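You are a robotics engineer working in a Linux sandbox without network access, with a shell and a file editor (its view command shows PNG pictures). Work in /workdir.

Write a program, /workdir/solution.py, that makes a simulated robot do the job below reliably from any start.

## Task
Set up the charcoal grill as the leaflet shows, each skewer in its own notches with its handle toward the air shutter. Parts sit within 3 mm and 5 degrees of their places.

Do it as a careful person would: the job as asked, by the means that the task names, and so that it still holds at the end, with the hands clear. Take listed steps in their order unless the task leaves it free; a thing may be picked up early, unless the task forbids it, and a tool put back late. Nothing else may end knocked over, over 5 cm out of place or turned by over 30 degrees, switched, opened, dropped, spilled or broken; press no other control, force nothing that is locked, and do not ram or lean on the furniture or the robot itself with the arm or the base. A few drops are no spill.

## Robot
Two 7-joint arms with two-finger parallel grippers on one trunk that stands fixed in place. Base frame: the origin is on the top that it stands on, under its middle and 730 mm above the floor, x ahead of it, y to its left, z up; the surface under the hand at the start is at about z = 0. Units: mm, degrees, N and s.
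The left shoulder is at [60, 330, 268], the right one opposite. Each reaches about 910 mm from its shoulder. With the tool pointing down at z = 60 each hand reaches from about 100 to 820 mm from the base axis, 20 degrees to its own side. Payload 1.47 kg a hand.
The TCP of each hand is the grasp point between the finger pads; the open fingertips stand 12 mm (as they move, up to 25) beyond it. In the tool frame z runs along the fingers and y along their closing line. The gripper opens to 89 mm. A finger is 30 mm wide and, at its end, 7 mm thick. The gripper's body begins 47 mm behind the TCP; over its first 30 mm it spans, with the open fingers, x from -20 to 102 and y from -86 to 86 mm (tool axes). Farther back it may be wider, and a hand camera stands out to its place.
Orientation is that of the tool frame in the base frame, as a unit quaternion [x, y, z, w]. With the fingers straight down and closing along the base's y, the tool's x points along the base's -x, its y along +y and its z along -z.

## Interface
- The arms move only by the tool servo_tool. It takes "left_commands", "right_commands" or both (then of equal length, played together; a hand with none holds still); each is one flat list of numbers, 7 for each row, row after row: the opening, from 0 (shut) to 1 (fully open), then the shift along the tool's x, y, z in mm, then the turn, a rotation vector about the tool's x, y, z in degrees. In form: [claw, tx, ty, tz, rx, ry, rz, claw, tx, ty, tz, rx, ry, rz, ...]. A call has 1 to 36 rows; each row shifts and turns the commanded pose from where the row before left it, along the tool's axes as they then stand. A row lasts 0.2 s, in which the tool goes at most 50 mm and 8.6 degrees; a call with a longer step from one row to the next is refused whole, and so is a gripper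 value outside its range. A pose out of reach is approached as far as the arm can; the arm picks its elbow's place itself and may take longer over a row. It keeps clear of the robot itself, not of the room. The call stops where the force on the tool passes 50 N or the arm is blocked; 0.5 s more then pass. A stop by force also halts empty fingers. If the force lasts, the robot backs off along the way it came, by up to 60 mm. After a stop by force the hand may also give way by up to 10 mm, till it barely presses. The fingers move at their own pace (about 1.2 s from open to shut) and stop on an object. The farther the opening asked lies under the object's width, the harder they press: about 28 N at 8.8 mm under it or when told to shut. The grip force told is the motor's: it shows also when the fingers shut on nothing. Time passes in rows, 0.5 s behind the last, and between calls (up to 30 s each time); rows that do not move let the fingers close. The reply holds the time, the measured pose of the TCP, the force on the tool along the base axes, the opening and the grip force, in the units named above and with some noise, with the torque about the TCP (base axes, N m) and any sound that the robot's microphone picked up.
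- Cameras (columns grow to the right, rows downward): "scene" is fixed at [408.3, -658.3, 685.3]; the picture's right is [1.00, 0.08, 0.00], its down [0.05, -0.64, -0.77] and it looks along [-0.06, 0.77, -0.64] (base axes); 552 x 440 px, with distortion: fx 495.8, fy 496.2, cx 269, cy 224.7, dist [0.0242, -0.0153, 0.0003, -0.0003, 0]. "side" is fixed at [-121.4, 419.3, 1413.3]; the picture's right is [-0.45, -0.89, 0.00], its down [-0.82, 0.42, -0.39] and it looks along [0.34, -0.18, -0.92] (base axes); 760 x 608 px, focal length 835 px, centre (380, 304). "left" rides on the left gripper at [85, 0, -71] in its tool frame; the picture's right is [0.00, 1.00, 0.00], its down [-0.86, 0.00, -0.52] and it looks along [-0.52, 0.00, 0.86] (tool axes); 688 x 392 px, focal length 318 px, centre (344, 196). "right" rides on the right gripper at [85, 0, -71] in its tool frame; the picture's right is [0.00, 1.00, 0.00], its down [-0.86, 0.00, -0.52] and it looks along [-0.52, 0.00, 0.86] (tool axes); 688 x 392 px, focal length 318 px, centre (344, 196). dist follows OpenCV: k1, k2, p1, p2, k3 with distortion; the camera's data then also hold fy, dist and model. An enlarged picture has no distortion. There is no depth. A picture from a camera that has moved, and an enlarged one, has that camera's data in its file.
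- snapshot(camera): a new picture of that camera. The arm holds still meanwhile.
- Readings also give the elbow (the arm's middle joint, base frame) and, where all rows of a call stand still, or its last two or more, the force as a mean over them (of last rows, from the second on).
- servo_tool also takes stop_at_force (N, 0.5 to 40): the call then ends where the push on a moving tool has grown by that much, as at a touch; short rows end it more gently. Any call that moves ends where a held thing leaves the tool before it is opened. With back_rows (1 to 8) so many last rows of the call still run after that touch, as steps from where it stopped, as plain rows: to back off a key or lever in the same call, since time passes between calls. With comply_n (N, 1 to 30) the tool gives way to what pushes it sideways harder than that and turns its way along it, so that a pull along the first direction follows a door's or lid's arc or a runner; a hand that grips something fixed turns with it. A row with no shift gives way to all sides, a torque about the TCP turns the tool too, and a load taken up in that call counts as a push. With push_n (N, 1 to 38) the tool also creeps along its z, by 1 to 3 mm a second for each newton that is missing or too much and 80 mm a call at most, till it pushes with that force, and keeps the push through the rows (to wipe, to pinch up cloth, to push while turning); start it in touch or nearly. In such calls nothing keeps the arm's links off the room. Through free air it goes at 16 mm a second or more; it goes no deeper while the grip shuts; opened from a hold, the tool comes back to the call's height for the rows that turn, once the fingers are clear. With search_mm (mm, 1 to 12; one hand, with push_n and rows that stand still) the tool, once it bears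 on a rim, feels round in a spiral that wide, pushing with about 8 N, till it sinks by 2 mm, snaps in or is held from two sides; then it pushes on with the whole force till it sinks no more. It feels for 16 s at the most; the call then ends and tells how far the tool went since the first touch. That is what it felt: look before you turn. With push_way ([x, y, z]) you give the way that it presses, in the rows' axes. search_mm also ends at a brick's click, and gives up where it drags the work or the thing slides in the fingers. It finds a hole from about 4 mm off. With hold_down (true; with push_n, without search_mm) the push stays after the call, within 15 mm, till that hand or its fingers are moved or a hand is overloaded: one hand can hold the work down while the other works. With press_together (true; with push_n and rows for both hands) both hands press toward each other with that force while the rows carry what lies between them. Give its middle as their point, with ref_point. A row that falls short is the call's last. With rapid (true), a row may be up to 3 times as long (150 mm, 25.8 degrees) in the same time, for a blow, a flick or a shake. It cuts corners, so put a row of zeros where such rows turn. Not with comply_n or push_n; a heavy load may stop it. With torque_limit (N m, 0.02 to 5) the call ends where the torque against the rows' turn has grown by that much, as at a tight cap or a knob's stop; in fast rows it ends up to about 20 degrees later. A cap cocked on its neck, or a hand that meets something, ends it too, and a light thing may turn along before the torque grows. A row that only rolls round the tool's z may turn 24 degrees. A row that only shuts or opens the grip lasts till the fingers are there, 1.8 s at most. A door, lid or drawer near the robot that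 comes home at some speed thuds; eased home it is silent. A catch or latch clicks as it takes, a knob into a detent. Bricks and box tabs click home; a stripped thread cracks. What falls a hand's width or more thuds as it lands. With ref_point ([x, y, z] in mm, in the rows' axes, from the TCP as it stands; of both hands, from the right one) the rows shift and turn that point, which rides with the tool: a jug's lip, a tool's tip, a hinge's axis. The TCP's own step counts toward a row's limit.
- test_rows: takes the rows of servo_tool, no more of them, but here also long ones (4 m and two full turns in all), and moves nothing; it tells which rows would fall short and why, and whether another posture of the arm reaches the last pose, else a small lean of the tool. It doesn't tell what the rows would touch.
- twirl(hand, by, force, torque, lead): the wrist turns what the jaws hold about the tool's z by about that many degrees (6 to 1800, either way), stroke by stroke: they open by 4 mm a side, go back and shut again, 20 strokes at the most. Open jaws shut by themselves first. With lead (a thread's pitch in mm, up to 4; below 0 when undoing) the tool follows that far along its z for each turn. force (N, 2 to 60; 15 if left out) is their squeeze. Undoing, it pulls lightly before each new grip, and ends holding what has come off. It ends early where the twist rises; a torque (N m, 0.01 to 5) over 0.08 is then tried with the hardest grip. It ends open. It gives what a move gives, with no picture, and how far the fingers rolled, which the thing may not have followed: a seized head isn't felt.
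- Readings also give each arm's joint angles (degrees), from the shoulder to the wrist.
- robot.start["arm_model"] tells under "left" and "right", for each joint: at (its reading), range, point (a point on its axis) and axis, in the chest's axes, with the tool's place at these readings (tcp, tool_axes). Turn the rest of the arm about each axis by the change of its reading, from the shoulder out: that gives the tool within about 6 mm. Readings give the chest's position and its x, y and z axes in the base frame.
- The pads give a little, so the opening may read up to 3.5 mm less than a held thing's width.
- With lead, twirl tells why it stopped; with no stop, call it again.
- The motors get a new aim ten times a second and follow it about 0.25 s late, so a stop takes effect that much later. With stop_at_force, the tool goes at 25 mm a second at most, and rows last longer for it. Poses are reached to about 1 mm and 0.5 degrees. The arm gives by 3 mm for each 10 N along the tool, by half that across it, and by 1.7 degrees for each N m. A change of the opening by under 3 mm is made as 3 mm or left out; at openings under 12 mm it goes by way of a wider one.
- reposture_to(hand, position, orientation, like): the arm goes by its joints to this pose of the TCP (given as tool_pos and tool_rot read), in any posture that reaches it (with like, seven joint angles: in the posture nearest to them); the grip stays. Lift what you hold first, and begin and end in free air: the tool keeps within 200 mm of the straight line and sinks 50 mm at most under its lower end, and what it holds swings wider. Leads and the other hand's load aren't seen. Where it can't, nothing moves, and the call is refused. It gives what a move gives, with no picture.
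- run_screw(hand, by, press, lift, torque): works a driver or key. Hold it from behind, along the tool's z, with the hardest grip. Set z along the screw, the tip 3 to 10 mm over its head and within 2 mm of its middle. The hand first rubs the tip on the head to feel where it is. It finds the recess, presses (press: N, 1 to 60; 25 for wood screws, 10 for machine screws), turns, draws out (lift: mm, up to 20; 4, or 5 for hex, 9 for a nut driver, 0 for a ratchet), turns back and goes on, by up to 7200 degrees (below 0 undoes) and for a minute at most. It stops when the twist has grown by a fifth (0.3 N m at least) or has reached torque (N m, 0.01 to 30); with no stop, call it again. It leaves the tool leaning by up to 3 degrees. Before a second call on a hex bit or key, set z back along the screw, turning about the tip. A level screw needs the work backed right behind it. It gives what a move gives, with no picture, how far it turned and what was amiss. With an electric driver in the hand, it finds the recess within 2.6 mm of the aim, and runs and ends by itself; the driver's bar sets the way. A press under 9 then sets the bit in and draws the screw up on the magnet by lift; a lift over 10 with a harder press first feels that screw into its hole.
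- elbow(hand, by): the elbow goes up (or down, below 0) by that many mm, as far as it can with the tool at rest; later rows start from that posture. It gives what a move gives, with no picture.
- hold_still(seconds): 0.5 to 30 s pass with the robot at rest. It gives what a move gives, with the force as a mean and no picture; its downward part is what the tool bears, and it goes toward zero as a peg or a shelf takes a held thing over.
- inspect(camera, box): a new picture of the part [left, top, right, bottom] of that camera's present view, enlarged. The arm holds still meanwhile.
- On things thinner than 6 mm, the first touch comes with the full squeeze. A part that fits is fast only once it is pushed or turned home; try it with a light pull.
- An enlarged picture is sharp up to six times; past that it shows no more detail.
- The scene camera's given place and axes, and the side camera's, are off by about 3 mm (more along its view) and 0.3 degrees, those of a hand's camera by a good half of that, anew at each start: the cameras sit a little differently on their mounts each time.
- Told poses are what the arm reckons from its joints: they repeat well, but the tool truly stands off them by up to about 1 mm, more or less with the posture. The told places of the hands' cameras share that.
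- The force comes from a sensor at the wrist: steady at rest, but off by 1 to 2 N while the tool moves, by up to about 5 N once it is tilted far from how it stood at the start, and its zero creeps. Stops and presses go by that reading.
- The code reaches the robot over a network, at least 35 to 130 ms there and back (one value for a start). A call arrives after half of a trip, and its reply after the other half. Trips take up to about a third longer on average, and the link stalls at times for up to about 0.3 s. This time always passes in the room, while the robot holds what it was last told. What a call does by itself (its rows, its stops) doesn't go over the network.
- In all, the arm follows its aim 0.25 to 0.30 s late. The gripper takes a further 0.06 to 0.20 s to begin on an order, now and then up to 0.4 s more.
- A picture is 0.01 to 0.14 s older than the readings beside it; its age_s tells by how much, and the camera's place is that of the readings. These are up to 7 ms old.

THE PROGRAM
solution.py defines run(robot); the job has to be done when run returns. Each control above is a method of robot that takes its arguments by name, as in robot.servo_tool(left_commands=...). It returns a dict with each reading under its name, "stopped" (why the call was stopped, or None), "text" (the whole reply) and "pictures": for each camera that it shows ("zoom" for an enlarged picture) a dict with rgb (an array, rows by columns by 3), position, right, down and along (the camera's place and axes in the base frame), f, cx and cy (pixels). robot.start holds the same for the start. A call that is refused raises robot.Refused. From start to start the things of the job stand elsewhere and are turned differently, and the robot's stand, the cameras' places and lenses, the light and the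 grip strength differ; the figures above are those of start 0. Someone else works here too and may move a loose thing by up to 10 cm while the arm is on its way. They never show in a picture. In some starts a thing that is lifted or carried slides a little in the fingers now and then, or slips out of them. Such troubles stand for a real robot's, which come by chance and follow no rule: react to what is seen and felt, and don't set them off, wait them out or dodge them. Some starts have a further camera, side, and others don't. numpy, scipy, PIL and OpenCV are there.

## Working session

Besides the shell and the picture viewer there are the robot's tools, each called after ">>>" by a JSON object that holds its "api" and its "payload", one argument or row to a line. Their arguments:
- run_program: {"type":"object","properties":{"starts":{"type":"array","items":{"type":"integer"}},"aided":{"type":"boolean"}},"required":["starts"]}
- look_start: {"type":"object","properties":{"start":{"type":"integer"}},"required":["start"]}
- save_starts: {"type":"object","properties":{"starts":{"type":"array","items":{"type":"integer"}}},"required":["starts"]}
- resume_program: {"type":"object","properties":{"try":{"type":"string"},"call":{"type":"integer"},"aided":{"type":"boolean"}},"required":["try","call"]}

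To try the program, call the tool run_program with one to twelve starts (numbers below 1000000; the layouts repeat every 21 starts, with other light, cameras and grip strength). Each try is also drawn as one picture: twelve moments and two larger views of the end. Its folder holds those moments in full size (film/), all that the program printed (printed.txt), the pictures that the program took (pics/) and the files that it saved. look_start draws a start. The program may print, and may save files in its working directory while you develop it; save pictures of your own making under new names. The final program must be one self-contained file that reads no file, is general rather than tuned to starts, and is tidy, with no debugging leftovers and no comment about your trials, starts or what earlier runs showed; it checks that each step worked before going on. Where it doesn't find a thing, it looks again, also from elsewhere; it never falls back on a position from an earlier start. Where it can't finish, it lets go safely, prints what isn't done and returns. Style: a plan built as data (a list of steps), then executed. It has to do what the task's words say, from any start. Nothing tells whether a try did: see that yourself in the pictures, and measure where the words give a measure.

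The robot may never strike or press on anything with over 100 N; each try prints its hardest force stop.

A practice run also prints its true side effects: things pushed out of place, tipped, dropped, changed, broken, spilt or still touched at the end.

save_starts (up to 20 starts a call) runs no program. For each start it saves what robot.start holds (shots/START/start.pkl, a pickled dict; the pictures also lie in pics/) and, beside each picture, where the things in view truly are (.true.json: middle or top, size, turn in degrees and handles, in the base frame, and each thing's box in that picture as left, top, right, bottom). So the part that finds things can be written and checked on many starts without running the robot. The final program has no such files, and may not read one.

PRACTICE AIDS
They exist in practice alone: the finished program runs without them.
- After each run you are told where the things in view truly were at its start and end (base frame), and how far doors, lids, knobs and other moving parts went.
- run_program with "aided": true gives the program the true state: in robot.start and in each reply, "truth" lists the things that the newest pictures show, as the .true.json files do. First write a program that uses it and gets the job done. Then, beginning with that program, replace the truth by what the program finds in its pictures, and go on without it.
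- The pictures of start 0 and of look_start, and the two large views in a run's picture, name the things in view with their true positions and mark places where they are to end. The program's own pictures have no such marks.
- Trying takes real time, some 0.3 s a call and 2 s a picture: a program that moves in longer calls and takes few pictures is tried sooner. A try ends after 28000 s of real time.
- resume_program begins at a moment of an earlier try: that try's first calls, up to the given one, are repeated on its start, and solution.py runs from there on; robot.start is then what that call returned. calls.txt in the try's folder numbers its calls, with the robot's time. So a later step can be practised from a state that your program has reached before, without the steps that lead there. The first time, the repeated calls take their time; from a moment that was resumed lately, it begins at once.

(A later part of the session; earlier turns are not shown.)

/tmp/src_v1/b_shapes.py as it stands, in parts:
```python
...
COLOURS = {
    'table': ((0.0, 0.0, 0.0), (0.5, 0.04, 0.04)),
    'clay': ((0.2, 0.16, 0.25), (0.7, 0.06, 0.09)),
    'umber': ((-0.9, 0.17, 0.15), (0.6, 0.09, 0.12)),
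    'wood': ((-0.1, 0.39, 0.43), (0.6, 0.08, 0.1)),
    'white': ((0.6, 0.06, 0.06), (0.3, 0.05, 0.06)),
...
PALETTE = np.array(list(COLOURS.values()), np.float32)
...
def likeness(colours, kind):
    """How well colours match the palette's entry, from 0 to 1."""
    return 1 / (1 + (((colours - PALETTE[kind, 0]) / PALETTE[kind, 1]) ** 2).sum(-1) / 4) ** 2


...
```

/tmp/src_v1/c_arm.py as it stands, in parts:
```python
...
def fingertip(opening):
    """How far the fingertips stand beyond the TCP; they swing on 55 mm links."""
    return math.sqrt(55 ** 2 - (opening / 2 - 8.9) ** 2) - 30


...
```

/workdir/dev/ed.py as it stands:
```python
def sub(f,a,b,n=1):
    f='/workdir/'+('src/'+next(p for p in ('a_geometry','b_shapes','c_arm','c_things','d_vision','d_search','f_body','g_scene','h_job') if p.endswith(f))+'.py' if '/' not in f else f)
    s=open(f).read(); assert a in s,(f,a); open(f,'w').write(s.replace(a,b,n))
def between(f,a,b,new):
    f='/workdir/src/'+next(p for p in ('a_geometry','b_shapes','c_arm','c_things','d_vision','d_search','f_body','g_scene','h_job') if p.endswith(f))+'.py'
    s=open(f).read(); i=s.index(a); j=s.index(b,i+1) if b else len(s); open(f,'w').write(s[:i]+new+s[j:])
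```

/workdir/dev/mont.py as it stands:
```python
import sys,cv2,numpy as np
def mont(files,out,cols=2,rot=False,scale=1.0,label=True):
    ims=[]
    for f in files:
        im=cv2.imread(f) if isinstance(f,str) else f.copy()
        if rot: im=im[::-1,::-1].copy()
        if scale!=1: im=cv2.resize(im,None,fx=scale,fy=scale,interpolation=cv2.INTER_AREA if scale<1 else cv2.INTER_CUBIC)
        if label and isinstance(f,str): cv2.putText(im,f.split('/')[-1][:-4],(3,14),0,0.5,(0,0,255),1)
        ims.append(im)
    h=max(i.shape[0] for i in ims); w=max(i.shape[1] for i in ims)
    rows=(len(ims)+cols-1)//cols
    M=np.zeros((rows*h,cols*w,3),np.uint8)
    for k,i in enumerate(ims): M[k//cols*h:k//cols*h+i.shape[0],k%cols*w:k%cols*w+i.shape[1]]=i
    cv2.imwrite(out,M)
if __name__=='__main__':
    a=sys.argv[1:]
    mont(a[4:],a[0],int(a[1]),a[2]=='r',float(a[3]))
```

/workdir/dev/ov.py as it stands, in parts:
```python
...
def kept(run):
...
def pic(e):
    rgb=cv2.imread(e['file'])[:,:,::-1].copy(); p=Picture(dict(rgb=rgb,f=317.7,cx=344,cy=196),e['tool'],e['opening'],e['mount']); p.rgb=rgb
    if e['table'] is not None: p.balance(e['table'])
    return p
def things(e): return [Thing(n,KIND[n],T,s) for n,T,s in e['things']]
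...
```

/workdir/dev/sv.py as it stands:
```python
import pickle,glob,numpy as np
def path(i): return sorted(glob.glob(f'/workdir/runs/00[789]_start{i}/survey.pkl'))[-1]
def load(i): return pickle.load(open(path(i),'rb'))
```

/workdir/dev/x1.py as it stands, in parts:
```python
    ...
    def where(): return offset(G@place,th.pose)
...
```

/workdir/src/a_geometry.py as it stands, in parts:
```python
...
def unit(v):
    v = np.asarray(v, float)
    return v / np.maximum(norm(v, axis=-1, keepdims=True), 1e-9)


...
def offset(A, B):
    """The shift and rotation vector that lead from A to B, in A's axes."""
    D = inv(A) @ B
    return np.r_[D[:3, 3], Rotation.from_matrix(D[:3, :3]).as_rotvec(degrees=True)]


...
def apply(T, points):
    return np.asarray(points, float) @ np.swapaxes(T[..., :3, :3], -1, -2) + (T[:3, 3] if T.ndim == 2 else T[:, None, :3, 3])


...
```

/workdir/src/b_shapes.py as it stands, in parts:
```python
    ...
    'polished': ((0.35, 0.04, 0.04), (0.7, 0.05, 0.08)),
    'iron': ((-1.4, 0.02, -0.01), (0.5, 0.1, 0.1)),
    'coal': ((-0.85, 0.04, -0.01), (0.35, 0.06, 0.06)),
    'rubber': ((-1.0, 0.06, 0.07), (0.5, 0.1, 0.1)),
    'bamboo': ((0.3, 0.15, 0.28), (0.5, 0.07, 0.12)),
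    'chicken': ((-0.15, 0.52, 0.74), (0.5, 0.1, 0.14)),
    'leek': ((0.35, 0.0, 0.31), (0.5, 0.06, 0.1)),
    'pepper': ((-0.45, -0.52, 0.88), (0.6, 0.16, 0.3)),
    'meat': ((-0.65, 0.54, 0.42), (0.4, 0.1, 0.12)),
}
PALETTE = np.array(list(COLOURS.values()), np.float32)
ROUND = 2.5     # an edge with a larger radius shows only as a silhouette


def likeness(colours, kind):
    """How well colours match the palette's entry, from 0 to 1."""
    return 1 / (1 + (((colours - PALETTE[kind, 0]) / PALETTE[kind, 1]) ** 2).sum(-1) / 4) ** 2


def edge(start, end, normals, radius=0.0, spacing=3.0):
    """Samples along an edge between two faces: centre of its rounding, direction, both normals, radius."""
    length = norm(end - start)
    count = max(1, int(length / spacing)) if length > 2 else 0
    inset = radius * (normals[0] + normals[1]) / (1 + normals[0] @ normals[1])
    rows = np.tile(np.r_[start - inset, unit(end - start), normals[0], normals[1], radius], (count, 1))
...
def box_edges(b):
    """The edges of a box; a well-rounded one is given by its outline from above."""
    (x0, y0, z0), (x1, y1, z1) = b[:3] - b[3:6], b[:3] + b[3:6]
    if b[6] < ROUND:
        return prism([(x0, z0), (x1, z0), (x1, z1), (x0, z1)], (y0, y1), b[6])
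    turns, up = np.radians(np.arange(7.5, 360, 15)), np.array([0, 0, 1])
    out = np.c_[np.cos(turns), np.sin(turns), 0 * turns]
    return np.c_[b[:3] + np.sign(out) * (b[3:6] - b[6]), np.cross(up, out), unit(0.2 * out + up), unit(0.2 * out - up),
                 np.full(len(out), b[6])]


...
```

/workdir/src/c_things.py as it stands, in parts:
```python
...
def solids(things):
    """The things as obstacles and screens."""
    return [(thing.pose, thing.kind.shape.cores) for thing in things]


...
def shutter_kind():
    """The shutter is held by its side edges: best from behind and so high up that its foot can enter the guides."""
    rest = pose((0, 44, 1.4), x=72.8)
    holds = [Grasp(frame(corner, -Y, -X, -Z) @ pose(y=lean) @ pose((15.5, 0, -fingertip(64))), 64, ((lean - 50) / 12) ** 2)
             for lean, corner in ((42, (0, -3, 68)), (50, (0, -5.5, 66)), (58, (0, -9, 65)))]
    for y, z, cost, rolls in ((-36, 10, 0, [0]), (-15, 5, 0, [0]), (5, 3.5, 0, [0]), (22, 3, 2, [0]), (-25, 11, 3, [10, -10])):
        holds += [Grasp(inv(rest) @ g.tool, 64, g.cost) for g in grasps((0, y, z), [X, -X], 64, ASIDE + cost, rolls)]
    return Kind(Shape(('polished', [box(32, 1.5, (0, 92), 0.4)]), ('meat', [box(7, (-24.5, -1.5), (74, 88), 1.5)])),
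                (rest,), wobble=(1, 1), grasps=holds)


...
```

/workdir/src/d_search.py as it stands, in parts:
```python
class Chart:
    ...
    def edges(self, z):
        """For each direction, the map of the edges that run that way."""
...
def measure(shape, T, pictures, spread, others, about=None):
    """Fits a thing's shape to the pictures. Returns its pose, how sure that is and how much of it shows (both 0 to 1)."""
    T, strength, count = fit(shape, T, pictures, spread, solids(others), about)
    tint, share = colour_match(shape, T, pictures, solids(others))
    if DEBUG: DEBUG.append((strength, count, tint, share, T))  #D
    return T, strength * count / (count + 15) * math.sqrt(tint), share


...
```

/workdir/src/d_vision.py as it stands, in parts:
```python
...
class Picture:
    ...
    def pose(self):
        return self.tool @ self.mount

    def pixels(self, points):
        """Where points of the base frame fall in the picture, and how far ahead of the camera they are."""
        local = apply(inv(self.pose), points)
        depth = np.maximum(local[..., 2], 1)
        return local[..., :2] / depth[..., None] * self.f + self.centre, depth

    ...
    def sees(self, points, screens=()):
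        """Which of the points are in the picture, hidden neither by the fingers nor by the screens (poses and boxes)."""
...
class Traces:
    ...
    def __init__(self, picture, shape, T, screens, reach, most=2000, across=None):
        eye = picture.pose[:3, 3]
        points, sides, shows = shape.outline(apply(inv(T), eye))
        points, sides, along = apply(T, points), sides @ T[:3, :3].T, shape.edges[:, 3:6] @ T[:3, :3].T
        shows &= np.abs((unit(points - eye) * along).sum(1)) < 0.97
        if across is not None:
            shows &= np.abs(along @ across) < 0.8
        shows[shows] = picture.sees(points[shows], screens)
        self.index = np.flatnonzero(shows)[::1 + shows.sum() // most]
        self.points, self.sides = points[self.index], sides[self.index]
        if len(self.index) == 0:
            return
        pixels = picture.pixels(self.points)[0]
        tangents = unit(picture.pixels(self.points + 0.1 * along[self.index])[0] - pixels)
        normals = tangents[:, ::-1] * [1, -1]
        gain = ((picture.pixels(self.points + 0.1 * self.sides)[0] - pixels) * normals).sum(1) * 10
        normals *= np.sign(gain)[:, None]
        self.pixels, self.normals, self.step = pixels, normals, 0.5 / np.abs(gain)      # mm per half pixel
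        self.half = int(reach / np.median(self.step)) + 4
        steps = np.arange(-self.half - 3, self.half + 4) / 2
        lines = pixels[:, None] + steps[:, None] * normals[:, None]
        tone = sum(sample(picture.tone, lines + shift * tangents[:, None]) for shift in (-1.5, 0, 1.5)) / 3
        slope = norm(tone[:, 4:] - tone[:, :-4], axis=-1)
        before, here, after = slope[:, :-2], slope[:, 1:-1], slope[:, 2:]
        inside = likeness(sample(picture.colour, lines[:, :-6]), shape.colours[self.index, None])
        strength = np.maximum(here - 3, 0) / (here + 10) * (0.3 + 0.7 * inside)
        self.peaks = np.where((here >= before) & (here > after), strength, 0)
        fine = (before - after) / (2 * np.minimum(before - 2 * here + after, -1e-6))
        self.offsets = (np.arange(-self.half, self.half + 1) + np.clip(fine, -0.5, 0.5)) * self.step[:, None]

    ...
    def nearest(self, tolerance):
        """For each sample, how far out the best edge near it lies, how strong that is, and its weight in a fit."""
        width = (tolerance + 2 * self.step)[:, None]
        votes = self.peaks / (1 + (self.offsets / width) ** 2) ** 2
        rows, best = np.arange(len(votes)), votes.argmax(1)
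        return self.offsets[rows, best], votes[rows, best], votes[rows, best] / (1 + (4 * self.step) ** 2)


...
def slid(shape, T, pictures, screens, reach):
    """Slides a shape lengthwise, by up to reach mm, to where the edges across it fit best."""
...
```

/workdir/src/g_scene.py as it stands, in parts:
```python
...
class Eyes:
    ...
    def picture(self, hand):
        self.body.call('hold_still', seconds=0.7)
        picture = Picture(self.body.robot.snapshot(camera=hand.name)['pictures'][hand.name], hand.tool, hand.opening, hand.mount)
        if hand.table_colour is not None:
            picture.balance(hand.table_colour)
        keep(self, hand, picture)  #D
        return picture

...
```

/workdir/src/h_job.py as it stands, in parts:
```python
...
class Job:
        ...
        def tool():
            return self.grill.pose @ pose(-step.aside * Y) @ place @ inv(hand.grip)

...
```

View /workdir/v/a.png

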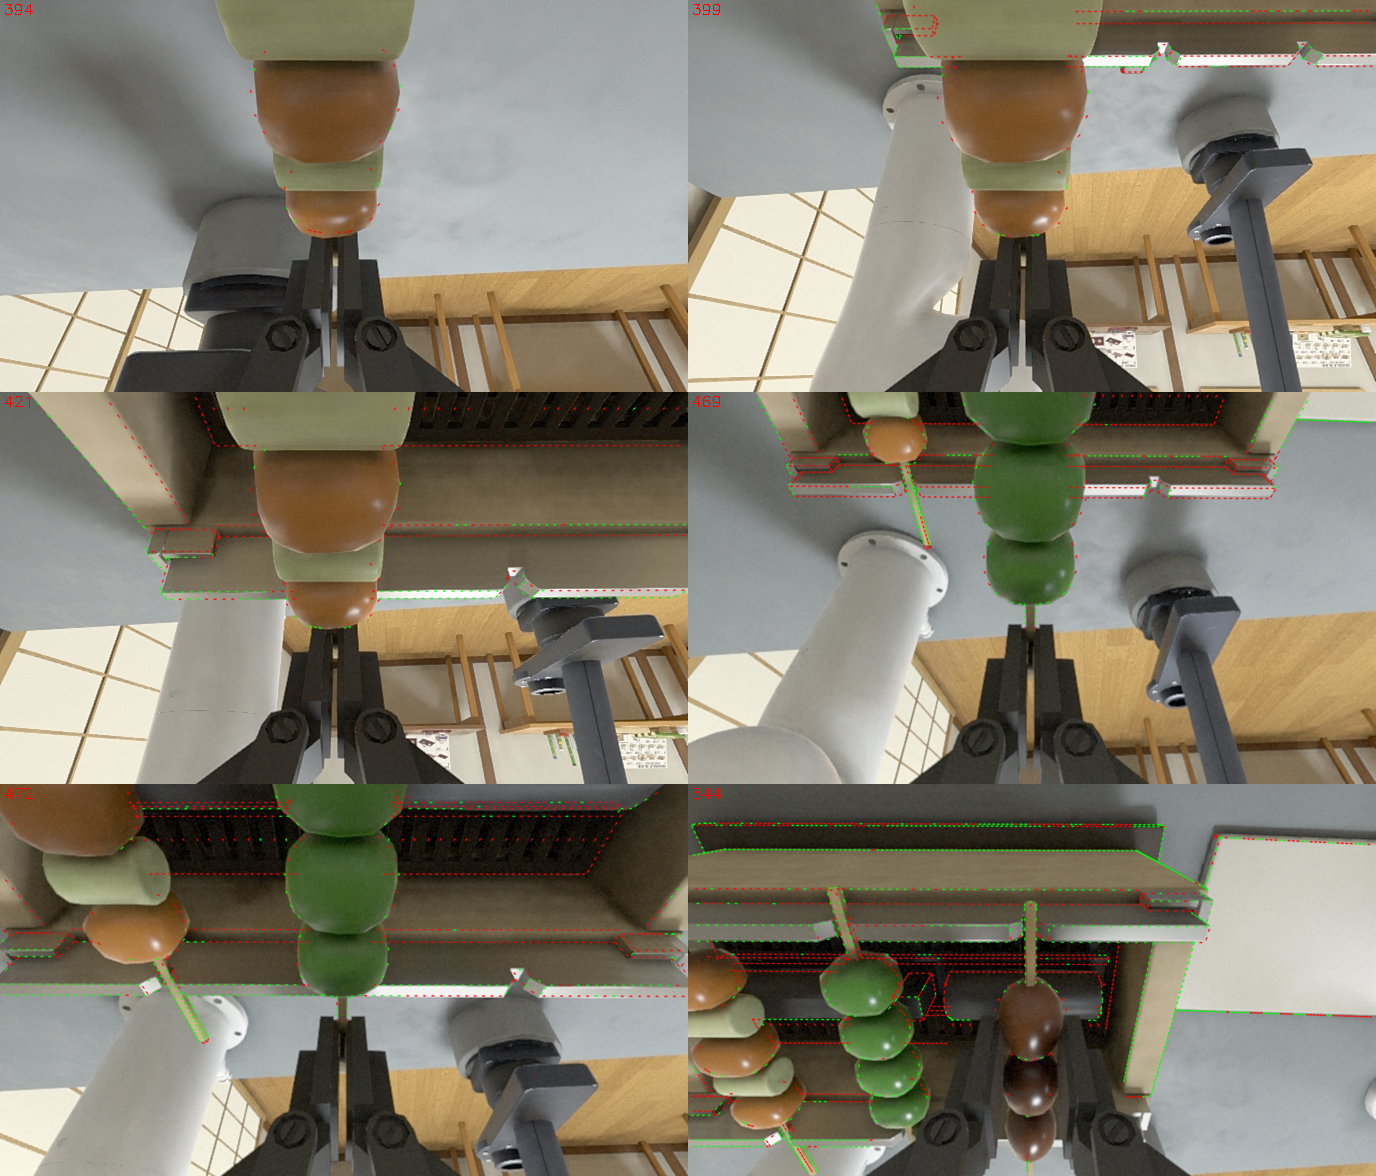

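```bash
cd /workdir; cp -r src /tmp/src_before_ctx; cd dev; python3 - <<'EOF'
from ed import *
between('shapes',"    'clay':","    'polished'","""    'clay': ((-0.2, 0.16, 0.28), (0.9, 0.06, 0.11)),
    'umber': ((-1.2, 0.19, 0.2), (0.6, 0.09, 0.13)),
    'wood': ((-0.25, 0.39, 0.43), (0.6, 0.08, 0.1)),
    'white': ((0.55, 0.06, 0.06), (0.3, 0.05, 0.06)),
    'steel': ((0.0, 0.07, 0.09), (0.8, 0.04, 0.05)),
""")
sub('shapes',"'iron': ((-1.4, 0.02, -0.01), (0.5, 0.1, 0.1))","'iron': ((-1.3, 0.02, -0.01), (0.6, 0.1, 0.1))")
sub('shapes',"'coal': ((-0.85, 0.04, -0.01), (0.35, 0.06, 0.06))","'coal': ((-0.95, 0.04, 0.0), (0.45, 0.06, 0.07))")
sub('shapes',"'chicken': ((-0.15, 0.52, 0.74), (0.5, 0.1, 0.14))","'chicken': ((-0.25, 0.5, 0.66), (0.6, 0.1, 0.16))")
sub('shapes',"'pepper': ((-0.45, -0.52, 0.88), (0.6, 0.16, 0.3))","'pepper': ((-0.55, -0.5, 0.86), (0.8, 0.16, 0.3))")
sub('shapes',"'meat': ((-0.65, 0.54, 0.42), (0.4, 0.1, 0.12))","'meat': ((-0.8, 0.52, 0.39), (0.6, 0.1, 0.13))")
sub('shapes',"""def likeness(colours, kind):
    \"\"\"How well colours match the palette's entry, from 0 to 1.\"\"\"
    return 1 / (1 + (((colours - PALETTE[kind, 0]) / PALETTE[kind, 1]) ** 2).sum(-1) / 4) ** 2
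""","""def likeness(colours, kind):
    \"\"\"How well colours match the palette's entry, from 0 to 1. Steel may also glint.\"\"\"
    def mismatch(entry):
        return (((colours - entry[..., 0, :]) / entry[..., 1, :]) ** 2).sum(-1)

    least = mismatch(PALETTE[kind])
    if np.any(kind == STEEL):
        least = np.where(kind == STEEL, np.minimum(least, mismatch(GLINT)), least)
    return 1 / (1 + least / 4) ** 2
""")
sub('shapes',"ROUND = 2.5 ","STEEL, GLINT = list(COLOURS).index('steel'), np.array([(0.6, 0.01, -0.02), (0.25, 0.03, 0.035)], np.float32)\nROUND = 2.5 ")
sub('shapes',"np.arange(7.5, 360, 15)","np.arange(5, 360, 10)")
sub('vision',"        width = (tolerance + 2 * self.step)[:, None]","        width = (tolerance + self.slack + 2 * self.step)[:, None]")
sub('vision',"        self.points, self.sides = points[self.index], sides[self.index]\n","        self.points, self.sides = points[self.index], sides[self.index]\n        self.slack = 0.05 * shape.edges[self.index, 12]         # rounded outlines are less exact\n")
EOF
cd ..; cat > dev/t_hand.py <<'EOF'
from ov import *
import lib
from collections import defaultdict
A=defaultdict(list); rng=np.random.default_rng(0)
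for run in sys.argv[1:]:
  for e in kept(run):
    if e['load'] is None or 'file' not in e: continue
    p=pic(e); th=things(e)
    for t in (th[0],th[e['load']]):
        others=[o for o in th if o is not t]; S=t.kind.shape
        if t is th[0]:
            if norm(e['tool'][:2,3]-t.pose[:2,3])>130: continue
            sp=(1.5,1.5,.6,.1,.1,.75); ab=None; bad=pose([*unit(rng.normal(size=2))*rng.uniform(12,60),0])@t.pose@pose(z=rng.normal()*5)
        else:
            sp=(1.5,.3,1.5,.3,2,.3); ab=e['tool']@pose(12*Z); a=unit(rng.normal(size=2))*14; bad=ab@pose([a[0],0,a[1]],y=rng.normal()*10)@inv(ab)@t.pose
        A[t.name,t is th[0] and th[e['load']].name].append((measure(S,t.pose,[p],sp,others,ab)[1],measure(S,bad,[p],sp,others,ab)[1]))
for k,v in sorted(A.items(),key=str): v=np.array(v)*100; print(k,np.sort(v[:,0]).astype(int),'| wrong',np.sort(v[:,1]).astype(int)[-5:])
EOF
dev/py dev/t_hand.py 016_start0 016_start12 016_start16 016_start11 015_start3
```

```text
('air shutter', False) [ 4 11 16 16 17 17 17 17 20 21 22 24 24 25 25 26 26 26 26 26 27 27 27 27 28 29 40] | wrong [10 11 18 18 25]
('charcoal stick', False) [13 14 16 16 17 18 19 20 21 22 22 23 24 25 26 27 29 31 31 32 32 34] | wrong [10 10 10 11 11]
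('chicken skewer', False) [11 12 13 13 13 21 24] | wrong [ 2  6  8 11 13]
('grate', False) [24 26 26 29 29 29 31 31 36] | wrong [10 14 15 15 23]
('grill', 'air shutter') [20 24 26 29 30 30 30 33] | wrong [2 2 2 3 7]
('grill', 'charcoal stick') [28 30 30 32 32 34 36 36 36 37 38 38 40 41] | wrong [6 6 7 7 8]
('grill', 'chicken skewer') [13 14 21 22 23] | wrong [1 1 1 3 3]
('grill', 'grate') [19 22 25 27 31 32] | wrong [3 3 5 6 7]
('grill', 'meatball skewer') [19 26] | wrong [5 5]
('grill', 'pepper skewer') [ 7  9 15 16 22 26] | wrong [2 3 3 4 8]
('grill', 'rail') [24 25 26 27 29 30 31 32 34 34] | wrong [ 4  4  6  7 10]
('meatball skewer', False) [12 13 14] | wrong [5 8 8]
('pepper skewer', False) [15 15 17 17 29 34 37 39] | wrong [ 8  8  8  9 25]
('rail', False) [25 26 26 27 28 29 29 29 30 30 32 35 41 41 46] | wrong [24 25 26 33 36]
```

```bash
cd /workdir; cat > dev/t_slide.py <<'EOF'
from ov import *
import lib
from collections import defaultdict
A=defaultdict(list); rng=np.random.default_rng(0)
def in_fingers(shape,T,picture,others):
    pads=picture.tool@pose((fingertip(picture.opening)-8)*Z)
    def fitted(start,doubt): return measure(shape,start,[picture],(doubt,.3,doubt,.3,1.5*doubt,.3),others,pads)[:2]
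    near,s=fitted(T,1.5)
    starts=[pads@pose((x,0,z))@inv(pads)@T for x in (0,12,-12) for z in (0,10)]
    found=sorted([fitted(S,5) for S in starts],key=lambda o:-o[1])
    far,t=max([found[0],fitted(found[0][0],1.5),fitted(slid(shape,found[0][0],[picture],solids(others),20),1.5)],key=lambda o:o[1])
    pts=apply(near,shape.faces); seen=picture.sees(pts)
    if not seen.any(): return near,s,far,t,0
    (a,d),(b,_)=picture.pixels(pts[seen]),picture.pixels(apply(far,shape.faces[seen]))
    return near,s,far,t,np.median(norm(a-b,axis=1)*d/picture.f)
out=[]
for run in sys.argv[1:]:
  for e in kept(run):
    if e['load'] is None or 'file' not in e: continue
    p=pic(e); p.opening=e['opening']; th=things(e); t=th[e['load']]; others=[o for o in th if o is not t]; S=t.kind.shape
    ab=e['tool']@pose(12*Z); t0=time.time()
    r0=in_fingers(S,t.pose,p,others); ref=r0[0]; res=[]
    for k in range(3):
        a=unit(rng.normal(size=2))*rng.uniform(3,14); a[1]=-abs(a[1]); bad=ab@pose([a[0],0,a[1]],y=rng.normal()*5)@inv(ab)@ref if k else t.pose
        near,s,far,u,sh=in_fingers(S,bad,p,others) if k else r0
        f=lambda T: np.abs(apply(T,S.faces)-apply(ref,S.faces)).max()
        out.append((run,e['call'],t.name,k,s,u,sh,f(near),f(far),offset(ab,far@inv(ref)@ab)))
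pickle.dump(out,open('/tmp/slide.pkl','wb')); print(time.time()-t0)
EOF
dev/py dev/t_slide.py 016_start0 016_start12 016_start16 016_start11 015_start3; cat > dev/a.py <<'EOF'
import pickle,numpy as np
np.set_printoptions(precision=1,suppress=True)
o=pickle.load(open('/tmp/slide.pkl','rb'))
print('unslid with far better'); 
for r in o:
    if r[3]==0 and r[5]>1.08*r[4] and r[8]>2: print(r[0],r[1],r[2],np.round(r[4:9],2).tolist(),r[9][[0,2,4]])
print('slid, near wrong')
for r in o:
    if r[3] and r[7]>3 and not (r[5]>1.2*r[4] and r[6]>2 and r[8]<3): print(r[0],r[1],r[2],np.round(r[4:9],2).tolist(),r[9][[0,2,4]])
print(sum(r[3]>0 for r in o),sum(r[3]>0 and r[7]>3 for r in o))
EOF
dev/py dev/a.py
```

```text
0.5117447376251221
unslid with far better
016_start0 98 air shutter [0.38, 0.42, 1.28, 0.0, 2.71] [0.2 0.3 1.7]
016_start0 207 charcoal stick [0.13, 0.14, 4.41, 0.0, 11.27] [11.2 -6.2 -4.8]
016_start12 130 air shutter [0.22, 0.26, 1.2, 0.0, 4.87] [-4.3  3.2 -1.3]
016_start12 399 rail [0.26, 0.29, 4.08, 0.0, 5.96] [-6.   2.7  0.2]
016_start16 75 air shutter [0.29, 0.36, 5.99, 0.0, 15.55] [-3.7  5.   8.3]
016_start16 86 air shutter [0.14, 0.19, 2.43, 0.0, 14.98] [-11.2   9.9   1.2]
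016_start16 188 charcoal stick [0.17, 0.23, 1.7, 0.0, 5.26] [ 1.8 -4.6 -1.1]
016_start16 201 charcoal stick [0.23, 0.29, 0.67, 0.0, 2.9] [-1.   2.3 -0.9]
016_start16 242 charcoal stick [0.21, 0.23, 2.25, 0.0, 6.64] [ 1.1 -3.6 -4.8]
016_start16 289 charcoal stick [0.25, 0.3, 0.53, 0.0, 3.78] [ 1.  -2.3  2.3]
016_start16 292 charcoal stick [0.14, 0.19, 7.55, 0.0, 11.99] [-11.7   1.4   6.7]
016_start11 85 air shutter [0.14, 0.21, 1.89, 0.0, 4.32] [-0.5  1.   2.5]
016_start11 119 air shutter [0.11, 0.14, 10.04, 0.0, 11.84] [-11.9   0.4  -4.2]
016_start11 125 air shutter [0.17, 0.22, 3.3, 0.0, 15.39] [-11.1   9.1  -4.4]
016_start11 132 air shutter [0.18, 0.23, 6.13, 0.0, 12.44] [-8.   5.5 -8.5]
016_start11 169 air shutter [0.18, 0.2, 9.17, 0.0, 21.37] [ -7.4   4.2 -13. ]
016_start11 176 air shutter [0.16, 0.18, 7.11, 0.0, 17.18] [-11.5   8.5 -10.4]
016_start11 206 air shutter [0.04, 0.1, 14.46, 0.0, 20.52] [-17.3   3.1 -11.7]
016_start11 238 air shutter [0.26, 0.34, 5.54, 0.0, 14.46] [-3.8  5.   7.7]
slid, near wrong
016_start0 91 air shutter [0.06, 0.3, 5.91, 11.38, 6.53] [-5.6  4.8  1.5]
016_start0 91 air shutter [0.08, 0.27, 1.39, 11.33, 3.86] [ 3.4 -3.  -0.1]
016_start0 98 air shutter [0.41, 0.42, 0.08, 3.36, 2.67] [ 2.  -1.2  1.7]
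016_start0 101 air shutter [0.03, 0.4, 6.77, 9.78, 8.88] [ 6.7 -5.8 -0. ]
016_start0 101 air shutter [0.4, 0.41, 0.28, 5.66, 3.04] [ 2.3 -2.   0. ]
016_start0 207 charcoal stick [0.09, 0.15, 3.97, 13.35, 11.35] [11.3 -7.  -3. ]
016_start0 207 charcoal stick [0.09, 0.13, 4.6, 11.79, 6.16] [ 6.1 -3.1 -4.6]
016_start0 247 charcoal stick [0.19, 0.3, 2.15, 11.25, 7.13] [ 1.5 -2.7 -6.7]
016_start0 252 charcoal stick [0.12, 0.21, 0.8, 6.95, 2.52] [ 0.8 -1.5  1.6]
016_start0 252 charcoal stick [0.1, 0.2, 1.36, 7.36, 2.95] [ 1.1 -2.   1.5]
016_start0 255 charcoal stick [0.11, 0.17, 1.05, 3.86, 4.72] [ 1.3 -2.9  2.8]
016_start0 295 rail [0.4, 0.46, 1.23, 14.51, 1.46] [ 0.2 -0.6  0.4]
016_start0 295 rail [0.46, 0.46, 3.68, 6.03, 6.31] [ 1.1 -2.6  1.7]
016_start0 300 rail [0.34, 0.41, 1.31, 11.98, 3.26] [-0.5  1.3 -0.9]
016_start0 300 rail [0.36, 0.42, 3.98, 8.06, 2.58] [-0.4  1.  -0.8]
016_start0 303 rail [0.31, 0.41, 6.83, 28.43, 4.78] [-0.7  1.9 -1.4]
016_start0 303 rail [0.36, 0.41, 3.26, 5.53, 5.49] [-0.7  2.2 -1.5]
016_start0 341 rail [0.28, 0.35, 2.32, 12.5, 9.58] [-7.8  7.1  1.1]
016_start0 347 rail [0.27, 0.3, 11.64, 12.94, 0.76] [ 0.1 -0.3  0.2]
016_start0 347 rail [0.23, 0.3, 7.97, 13.44, 3.78] [-0.7  1.7 -1. ]
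016_start0 350 rail [0.21, 0.26, 9.68, 26.57, 31.28] [  7.3 -14.1   7.9]
016_start0 350 rail [0.25, 0.27, 3.38, 28.64, 33.73] [  1.5 -11.4 -10.2]
016_start0 394 chicken skewer [0.02, 0.14, 9.64, 15.97, 4.91] [-3.7  3.2 -1.3]
016_start0 394 chicken skewer [0.03, 0.11, 9.66, 15.63, 12.76] [-7.4  4.7 -4.4]
016_start0 399 chicken skewer [0.02, 0.14, 9.75, 12.64, 3.77] [-2.5  3.3 -0. ]
016_start0 399 chicken skewer [0.04, 0.13, 7.56, 12.42, 5.31] [-3.1  5.3  1.3]
016_start0 418 chicken skewer [0.02, 0.15, 6.85, 16.82, 4.51] [-3.   3.8 -0.2]
016_start0 418 chicken skewer [0.01, 0.15, 13.06, 16.7, 5.72] [-3.9  3.9 -1.2]
016_start0 463 pepper skewer [0.19, 0.27, 1.93, 27.31, 5.9] [1.1 0.6 2.6]
016_start0 463 pepper skewer [0.23, 0.31, 0.71, 6.47, 6.93] [-1.4 -0.9 -3.2]
016_start0 469 pepper skewer [0.08, 0.2, 6.92, 10.07, 6.22] [-1.8  0.4 -2.4]
016_start0 469 pepper skewer [0.08, 0.18, 8.09, 10.57, 11.01] [-2.2 -1.5 -5. ]
016_start0 472 pepper skewer [0.07, 0.17, 7.74, 14.73, 5.65] [-2.3  1.6 -1.8]
016_start0 491 pepper skewer [0.05, 0.19, 11.22, 20.86, 4.17] [-1.1 -0.1 -1.7]
016_start0 491 pepper skewer [0.14, 0.16, 1.85, 35.19, 26.16] [ -3.1  -4.7 -12.2]
016_start0 494 pepper skewer [0.13, 0.15, 0.76, 18.82, 11.9] [-3.1  0.4 -4.7]
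016_start0 536 meatball skewer [0.08, 0.12, 0.9, 9.11, 5.86] [-4.   3.9 -1.9]
016_start0 536 meatball skewer [0.04, 0.13, 10.6, 9.72, 9.37] [-3.2  5.2 -4.2]
016_start0 541 meatball skewer [0.05, 0.15, 12.37, 22.24, 5.52] [-2.8  3.1 -2.4]
016_start0 544 meatball skewer [0.11, 0.14, 1.63, 3.46, 5.57] [-2.7  3.4 -2.2]
016_start12 81 air shutter [0.06, 0.25, 1.62, 6.02, 0.23] [-0.2  0.  -0.2]
016_start12 87 air shutter [0.12, 0.24, 1.57, 7.29, 0.06] [-0.1 -0.  -0. ]
016_start12 130 air shutter [0.17, 0.22, 2.26, 3.44, 4.15] [-3.8  3.2  0.1]
016_start12 130 air shutter [0.1, 0.17, 3.13, 13.71, 5.38] [0.3 0.4 3.5]
016_start12 137 air shutter [0.08, 0.28, 6.73, 10.36, 3.04] [ 0.6 -1.  -1.9]
016_start12 140 air shutter [0.18, 0.29, 4.89, 10.89, 6.84] [ 5.2 -4.4 -0.1]
016_start12 140 air shutter [0.03, 0.28, 9.75, 9.2, 9.73] [ 7.5 -6.2 -0.1]
016_start12 242 charcoal stick [0.1, 0.35, 8.47, 7.94, 9.92] [ 2.5 -4.7 -7.7]
016_start12 242 charcoal stick [0.17, 0.35, 1.27, 7.14, 9.88] [ 2.4 -4.7 -7.7]
016_start12 296 charcoal stick [0.11, 0.19, 10.32, 15.11, 21.78] [ 19.9  -2.9 -17.1]
016_start12 296 charcoal stick [0.12, 0.21, 1.47, 8.48, 5.35] [ 1.6 -3.4 -3. ]
016_start12 344 rail [0.24, 0.28, 3.63, 3.37, 0.19] [-0.  -0.1  0.1]
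016_start12 344 rail [0.22, 0.28, 2.05, 8.84, 3.06] [ 0.6 -1.3  0.8]
016_start12 349 rail [0.17, 0.3, 1.66, 19.17, 1.08] [ 0.2 -0.2  0.4]
016_start12 352 rail [0.18, 0.26, 3.82, 6.1, 5.02] [-5.   0.9  1.5]
016_start12 352 rail [0.25, 0.26, 10.09, 13.14, 4.32] [-0.6  1.6 -1.3]
016_start12 391 rail [0.24, 0.3, 0.84, 10.18, 2.53] [ 0.4 -1.1  0.7]
016_start12 396 rail [0.27, 0.31, 2.75, 14.28, 0.81] [-0.1 -0.  -0.4]
016_start12 399 rail [0.21, 0.29, 1.65, 10.75, 5.4] [-5.4  1.9  0.7]
016_start12 399 rail [0.19, 0.29, 4.31, 8.8, 5.82] [-5.8  2.6  0.3]
016_start12 439 chicken skewer [0.06, 0.13, 5.78, 8.9, 5.73] [-1.  -2.9 -3.4]
016_start12 439 chicken skewer [0.14, 0.15, 0.83, 20.85, 17.42] [-3.6 -1.6 -7.7]
016_start12 445 chicken skewer [0.08, 0.24, 4.43, 8.54, 6.38] [-0.5 -4.8 -4.3]
016_start12 445 chicken skewer [0.11, 0.19, 7.53, 14.46, 3.38] [ 0.3 -0.7  1.1]
016_start12 448 chicken skewer [0.15, 0.27, 3.75, 9.23, 3.36] [-0.5 -2.5 -2.2]
016_start12 448 chicken skewer [0.05, 0.27, 7.22, 12.91, 14.55] [-1.5 -6.3 -8.1]
016_start12 490 pepper skewer [0.34, 0.35, 0.51, 5.26, 1.06] [ 0.1 -0.9 -0.5]
016_start12 490 pepper skewer [0.1, 0.36, 8.28, 8.97, 9.82] [ 0.8 -5.4 -5.7]
016_start12 496 pepper skewer [0.29, 0.4, 0.63, 7.15, 10.5] [ 0.7 -4.9 -5.8]
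016_start12 496 pepper skewer [0.08, 0.4, 9.65, 12.96, 10.46] [ 0.7 -5.  -5.8]
016_start12 499 pepper skewer [0.26, 0.42, 0.92, 9.13, 8.69] [ 0.6 -3.9 -4.8]
016_start16 75 air shutter [0.25, 0.3, 0.51, 3.05, 0.45] [-0.5  0.4 -0.1]
016_start16 83 air shutter [0.04, 0.23, 6.18, 8.93, 13.25] [-10.1   8.6  -0.7]
016_start16 83 air shutter [0.08, 0.3, 4.29, 7.28, 14.49] [-8.2  8.9  7.9]
016_start16 86 air shutter [0.05, 0.24, 12.52, 15.58, 19.84] [-15.   11.7  -4.5]
016_start16 188 charcoal stick [0.1, 0.24, 7.23, 7.83, 4.7] [ 1.3 -2.9  2.8]
016_start16 188 charcoal stick [0.1, 0.23, 8.66, 8.39, 10.47] [ 3.1 -7.4 -4.6]
016_start16 191 charcoal stick [0.11, 0.18, 6.83, 8.36, 3.35] [ 0.  -0.5 -4.5]
016_start16 236 charcoal stick [0.12, 0.28, 2.04, 3.49, 9.09] [ 1.1 -3.9 -7.8]
016_start16 242 charcoal stick [0.06, 0.23, 4.5, 7.39, 6.69] [ 1.  -3.4 -5.1]
016_start16 242 charcoal stick [0.1, 0.23, 1.36, 9.31, 6.75] [ 1.1 -3.5 -5.1]
016_start16 245 charcoal stick [0.05, 0.19, 14.52, 9.23, 9.52] [-0.3  4.3  7.8]
016_start16 245 charcoal stick [0.14, 0.2, 3.77, 9.77, 9.16] [0.3 3.3 8.4]
016_start16 284 charcoal stick [0.17, 0.26, 0.73, 7.17, 1.74] [ 0.4 -1.   1.2]
016_start16 284 charcoal stick [0.22, 0.26, 1.58, 6.37, 1.11] [ 0.3 -0.7  0.6]
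016_start16 289 charcoal stick [0.17, 0.26, 1.1, 19.07, 11.41] [ 3.  -6.5 -7.5]
016_start16 289 charcoal stick [0.09, 0.3, 6.17, 10.75, 4.33] [ 1.1 -2.6  2.6]
016_start16 292 charcoal stick [0.13, 0.2, 3.13, 8.24, 11.5] [-11.1   0.5   7.6]
016_start16 292 charcoal stick [0.11, 0.2, 6.1, 8.44, 3.12] [ 1.3 -2.6  0.8]
016_start16 335 rail [0.24, 0.3, 0.75, 8.28, 0.96] [ 0.1 -0.9 -0. ]
016_start16 335 rail [0.25, 0.29, 13.25, 19.85, 2.44] [ 0.4 -1.6  0.4]
016_start16 340 rail [0.26, 0.31, 2.38, 18.69, 2.8] [ 0.3 -1.1  0.8]
016_start16 340 rail [0.27, 0.33, 12.52, 12.53, 6.0] [ 0.8 -2.4  1.7]
016_start11 85 air shutter [0.09, 0.18, 0.72, 8.65, 6.9] [ 2.6 -2.7 -3.8]
016_start11 85 air shutter [0.12, 0.2, 4.28, 4.76, 9.73] [-8.3  8.1  2.4]
016_start11 119 air shutter [0.08, 0.12, 7.47, 10.27, 13.91] [-1.9 -8.3 -4. ]
016_start11 125 air shutter [0.13, 0.22, 4.7, 7.96, 13.35] [-9.6  7.7 -4.5]
016_start11 125 air shutter [0.13, 0.22, 4.83, 8.06, 12.98] [-9.3  7.5 -4.4]
016_start11 132 air shutter [0.18, 0.22, 2.48, 15.79, 13.79] [-9.1  6.4 -8.6]
016_start11 163 air shutter [0.16, 0.18, 0.61, 3.97, 2.03] [-1.6  1.3  0.1]
016_start11 169 air shutter [0.12, 0.24, 1.83, 13.88, 13.94] [-4.1  2.3 -8.6]
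016_start11 169 air shutter [0.13, 0.24, 3.74, 13.97, 14.18] [-5.6  3.5 -8.6]
016_start11 176 air shutter [0.07, 0.18, 4.99, 9.05, 10.11] [-7.6  6.8  0.4]
016_start11 176 air shutter [0.13, 0.19, 6.83, 16.64, 14.54] [ -8.4   5.9 -10.4]
016_start11 206 air shutter [0.09, 0.28, 34.14, 9.22, 32.49] [16.6 15.9  8.2]
016_start11 206 air shutter [0.03, 0.27, 23.99, 10.48, 31.71] [17.7 14.6  8.2]
016_start11 238 air shutter [0.09, 0.34, 4.14, 8.63, 14.81] [-4.4  5.6  7.7]
016_start11 238 air shutter [0.06, 0.34, 18.22, 17.42, 16.23] [-6.9  7.7  7.7]
182 169
```

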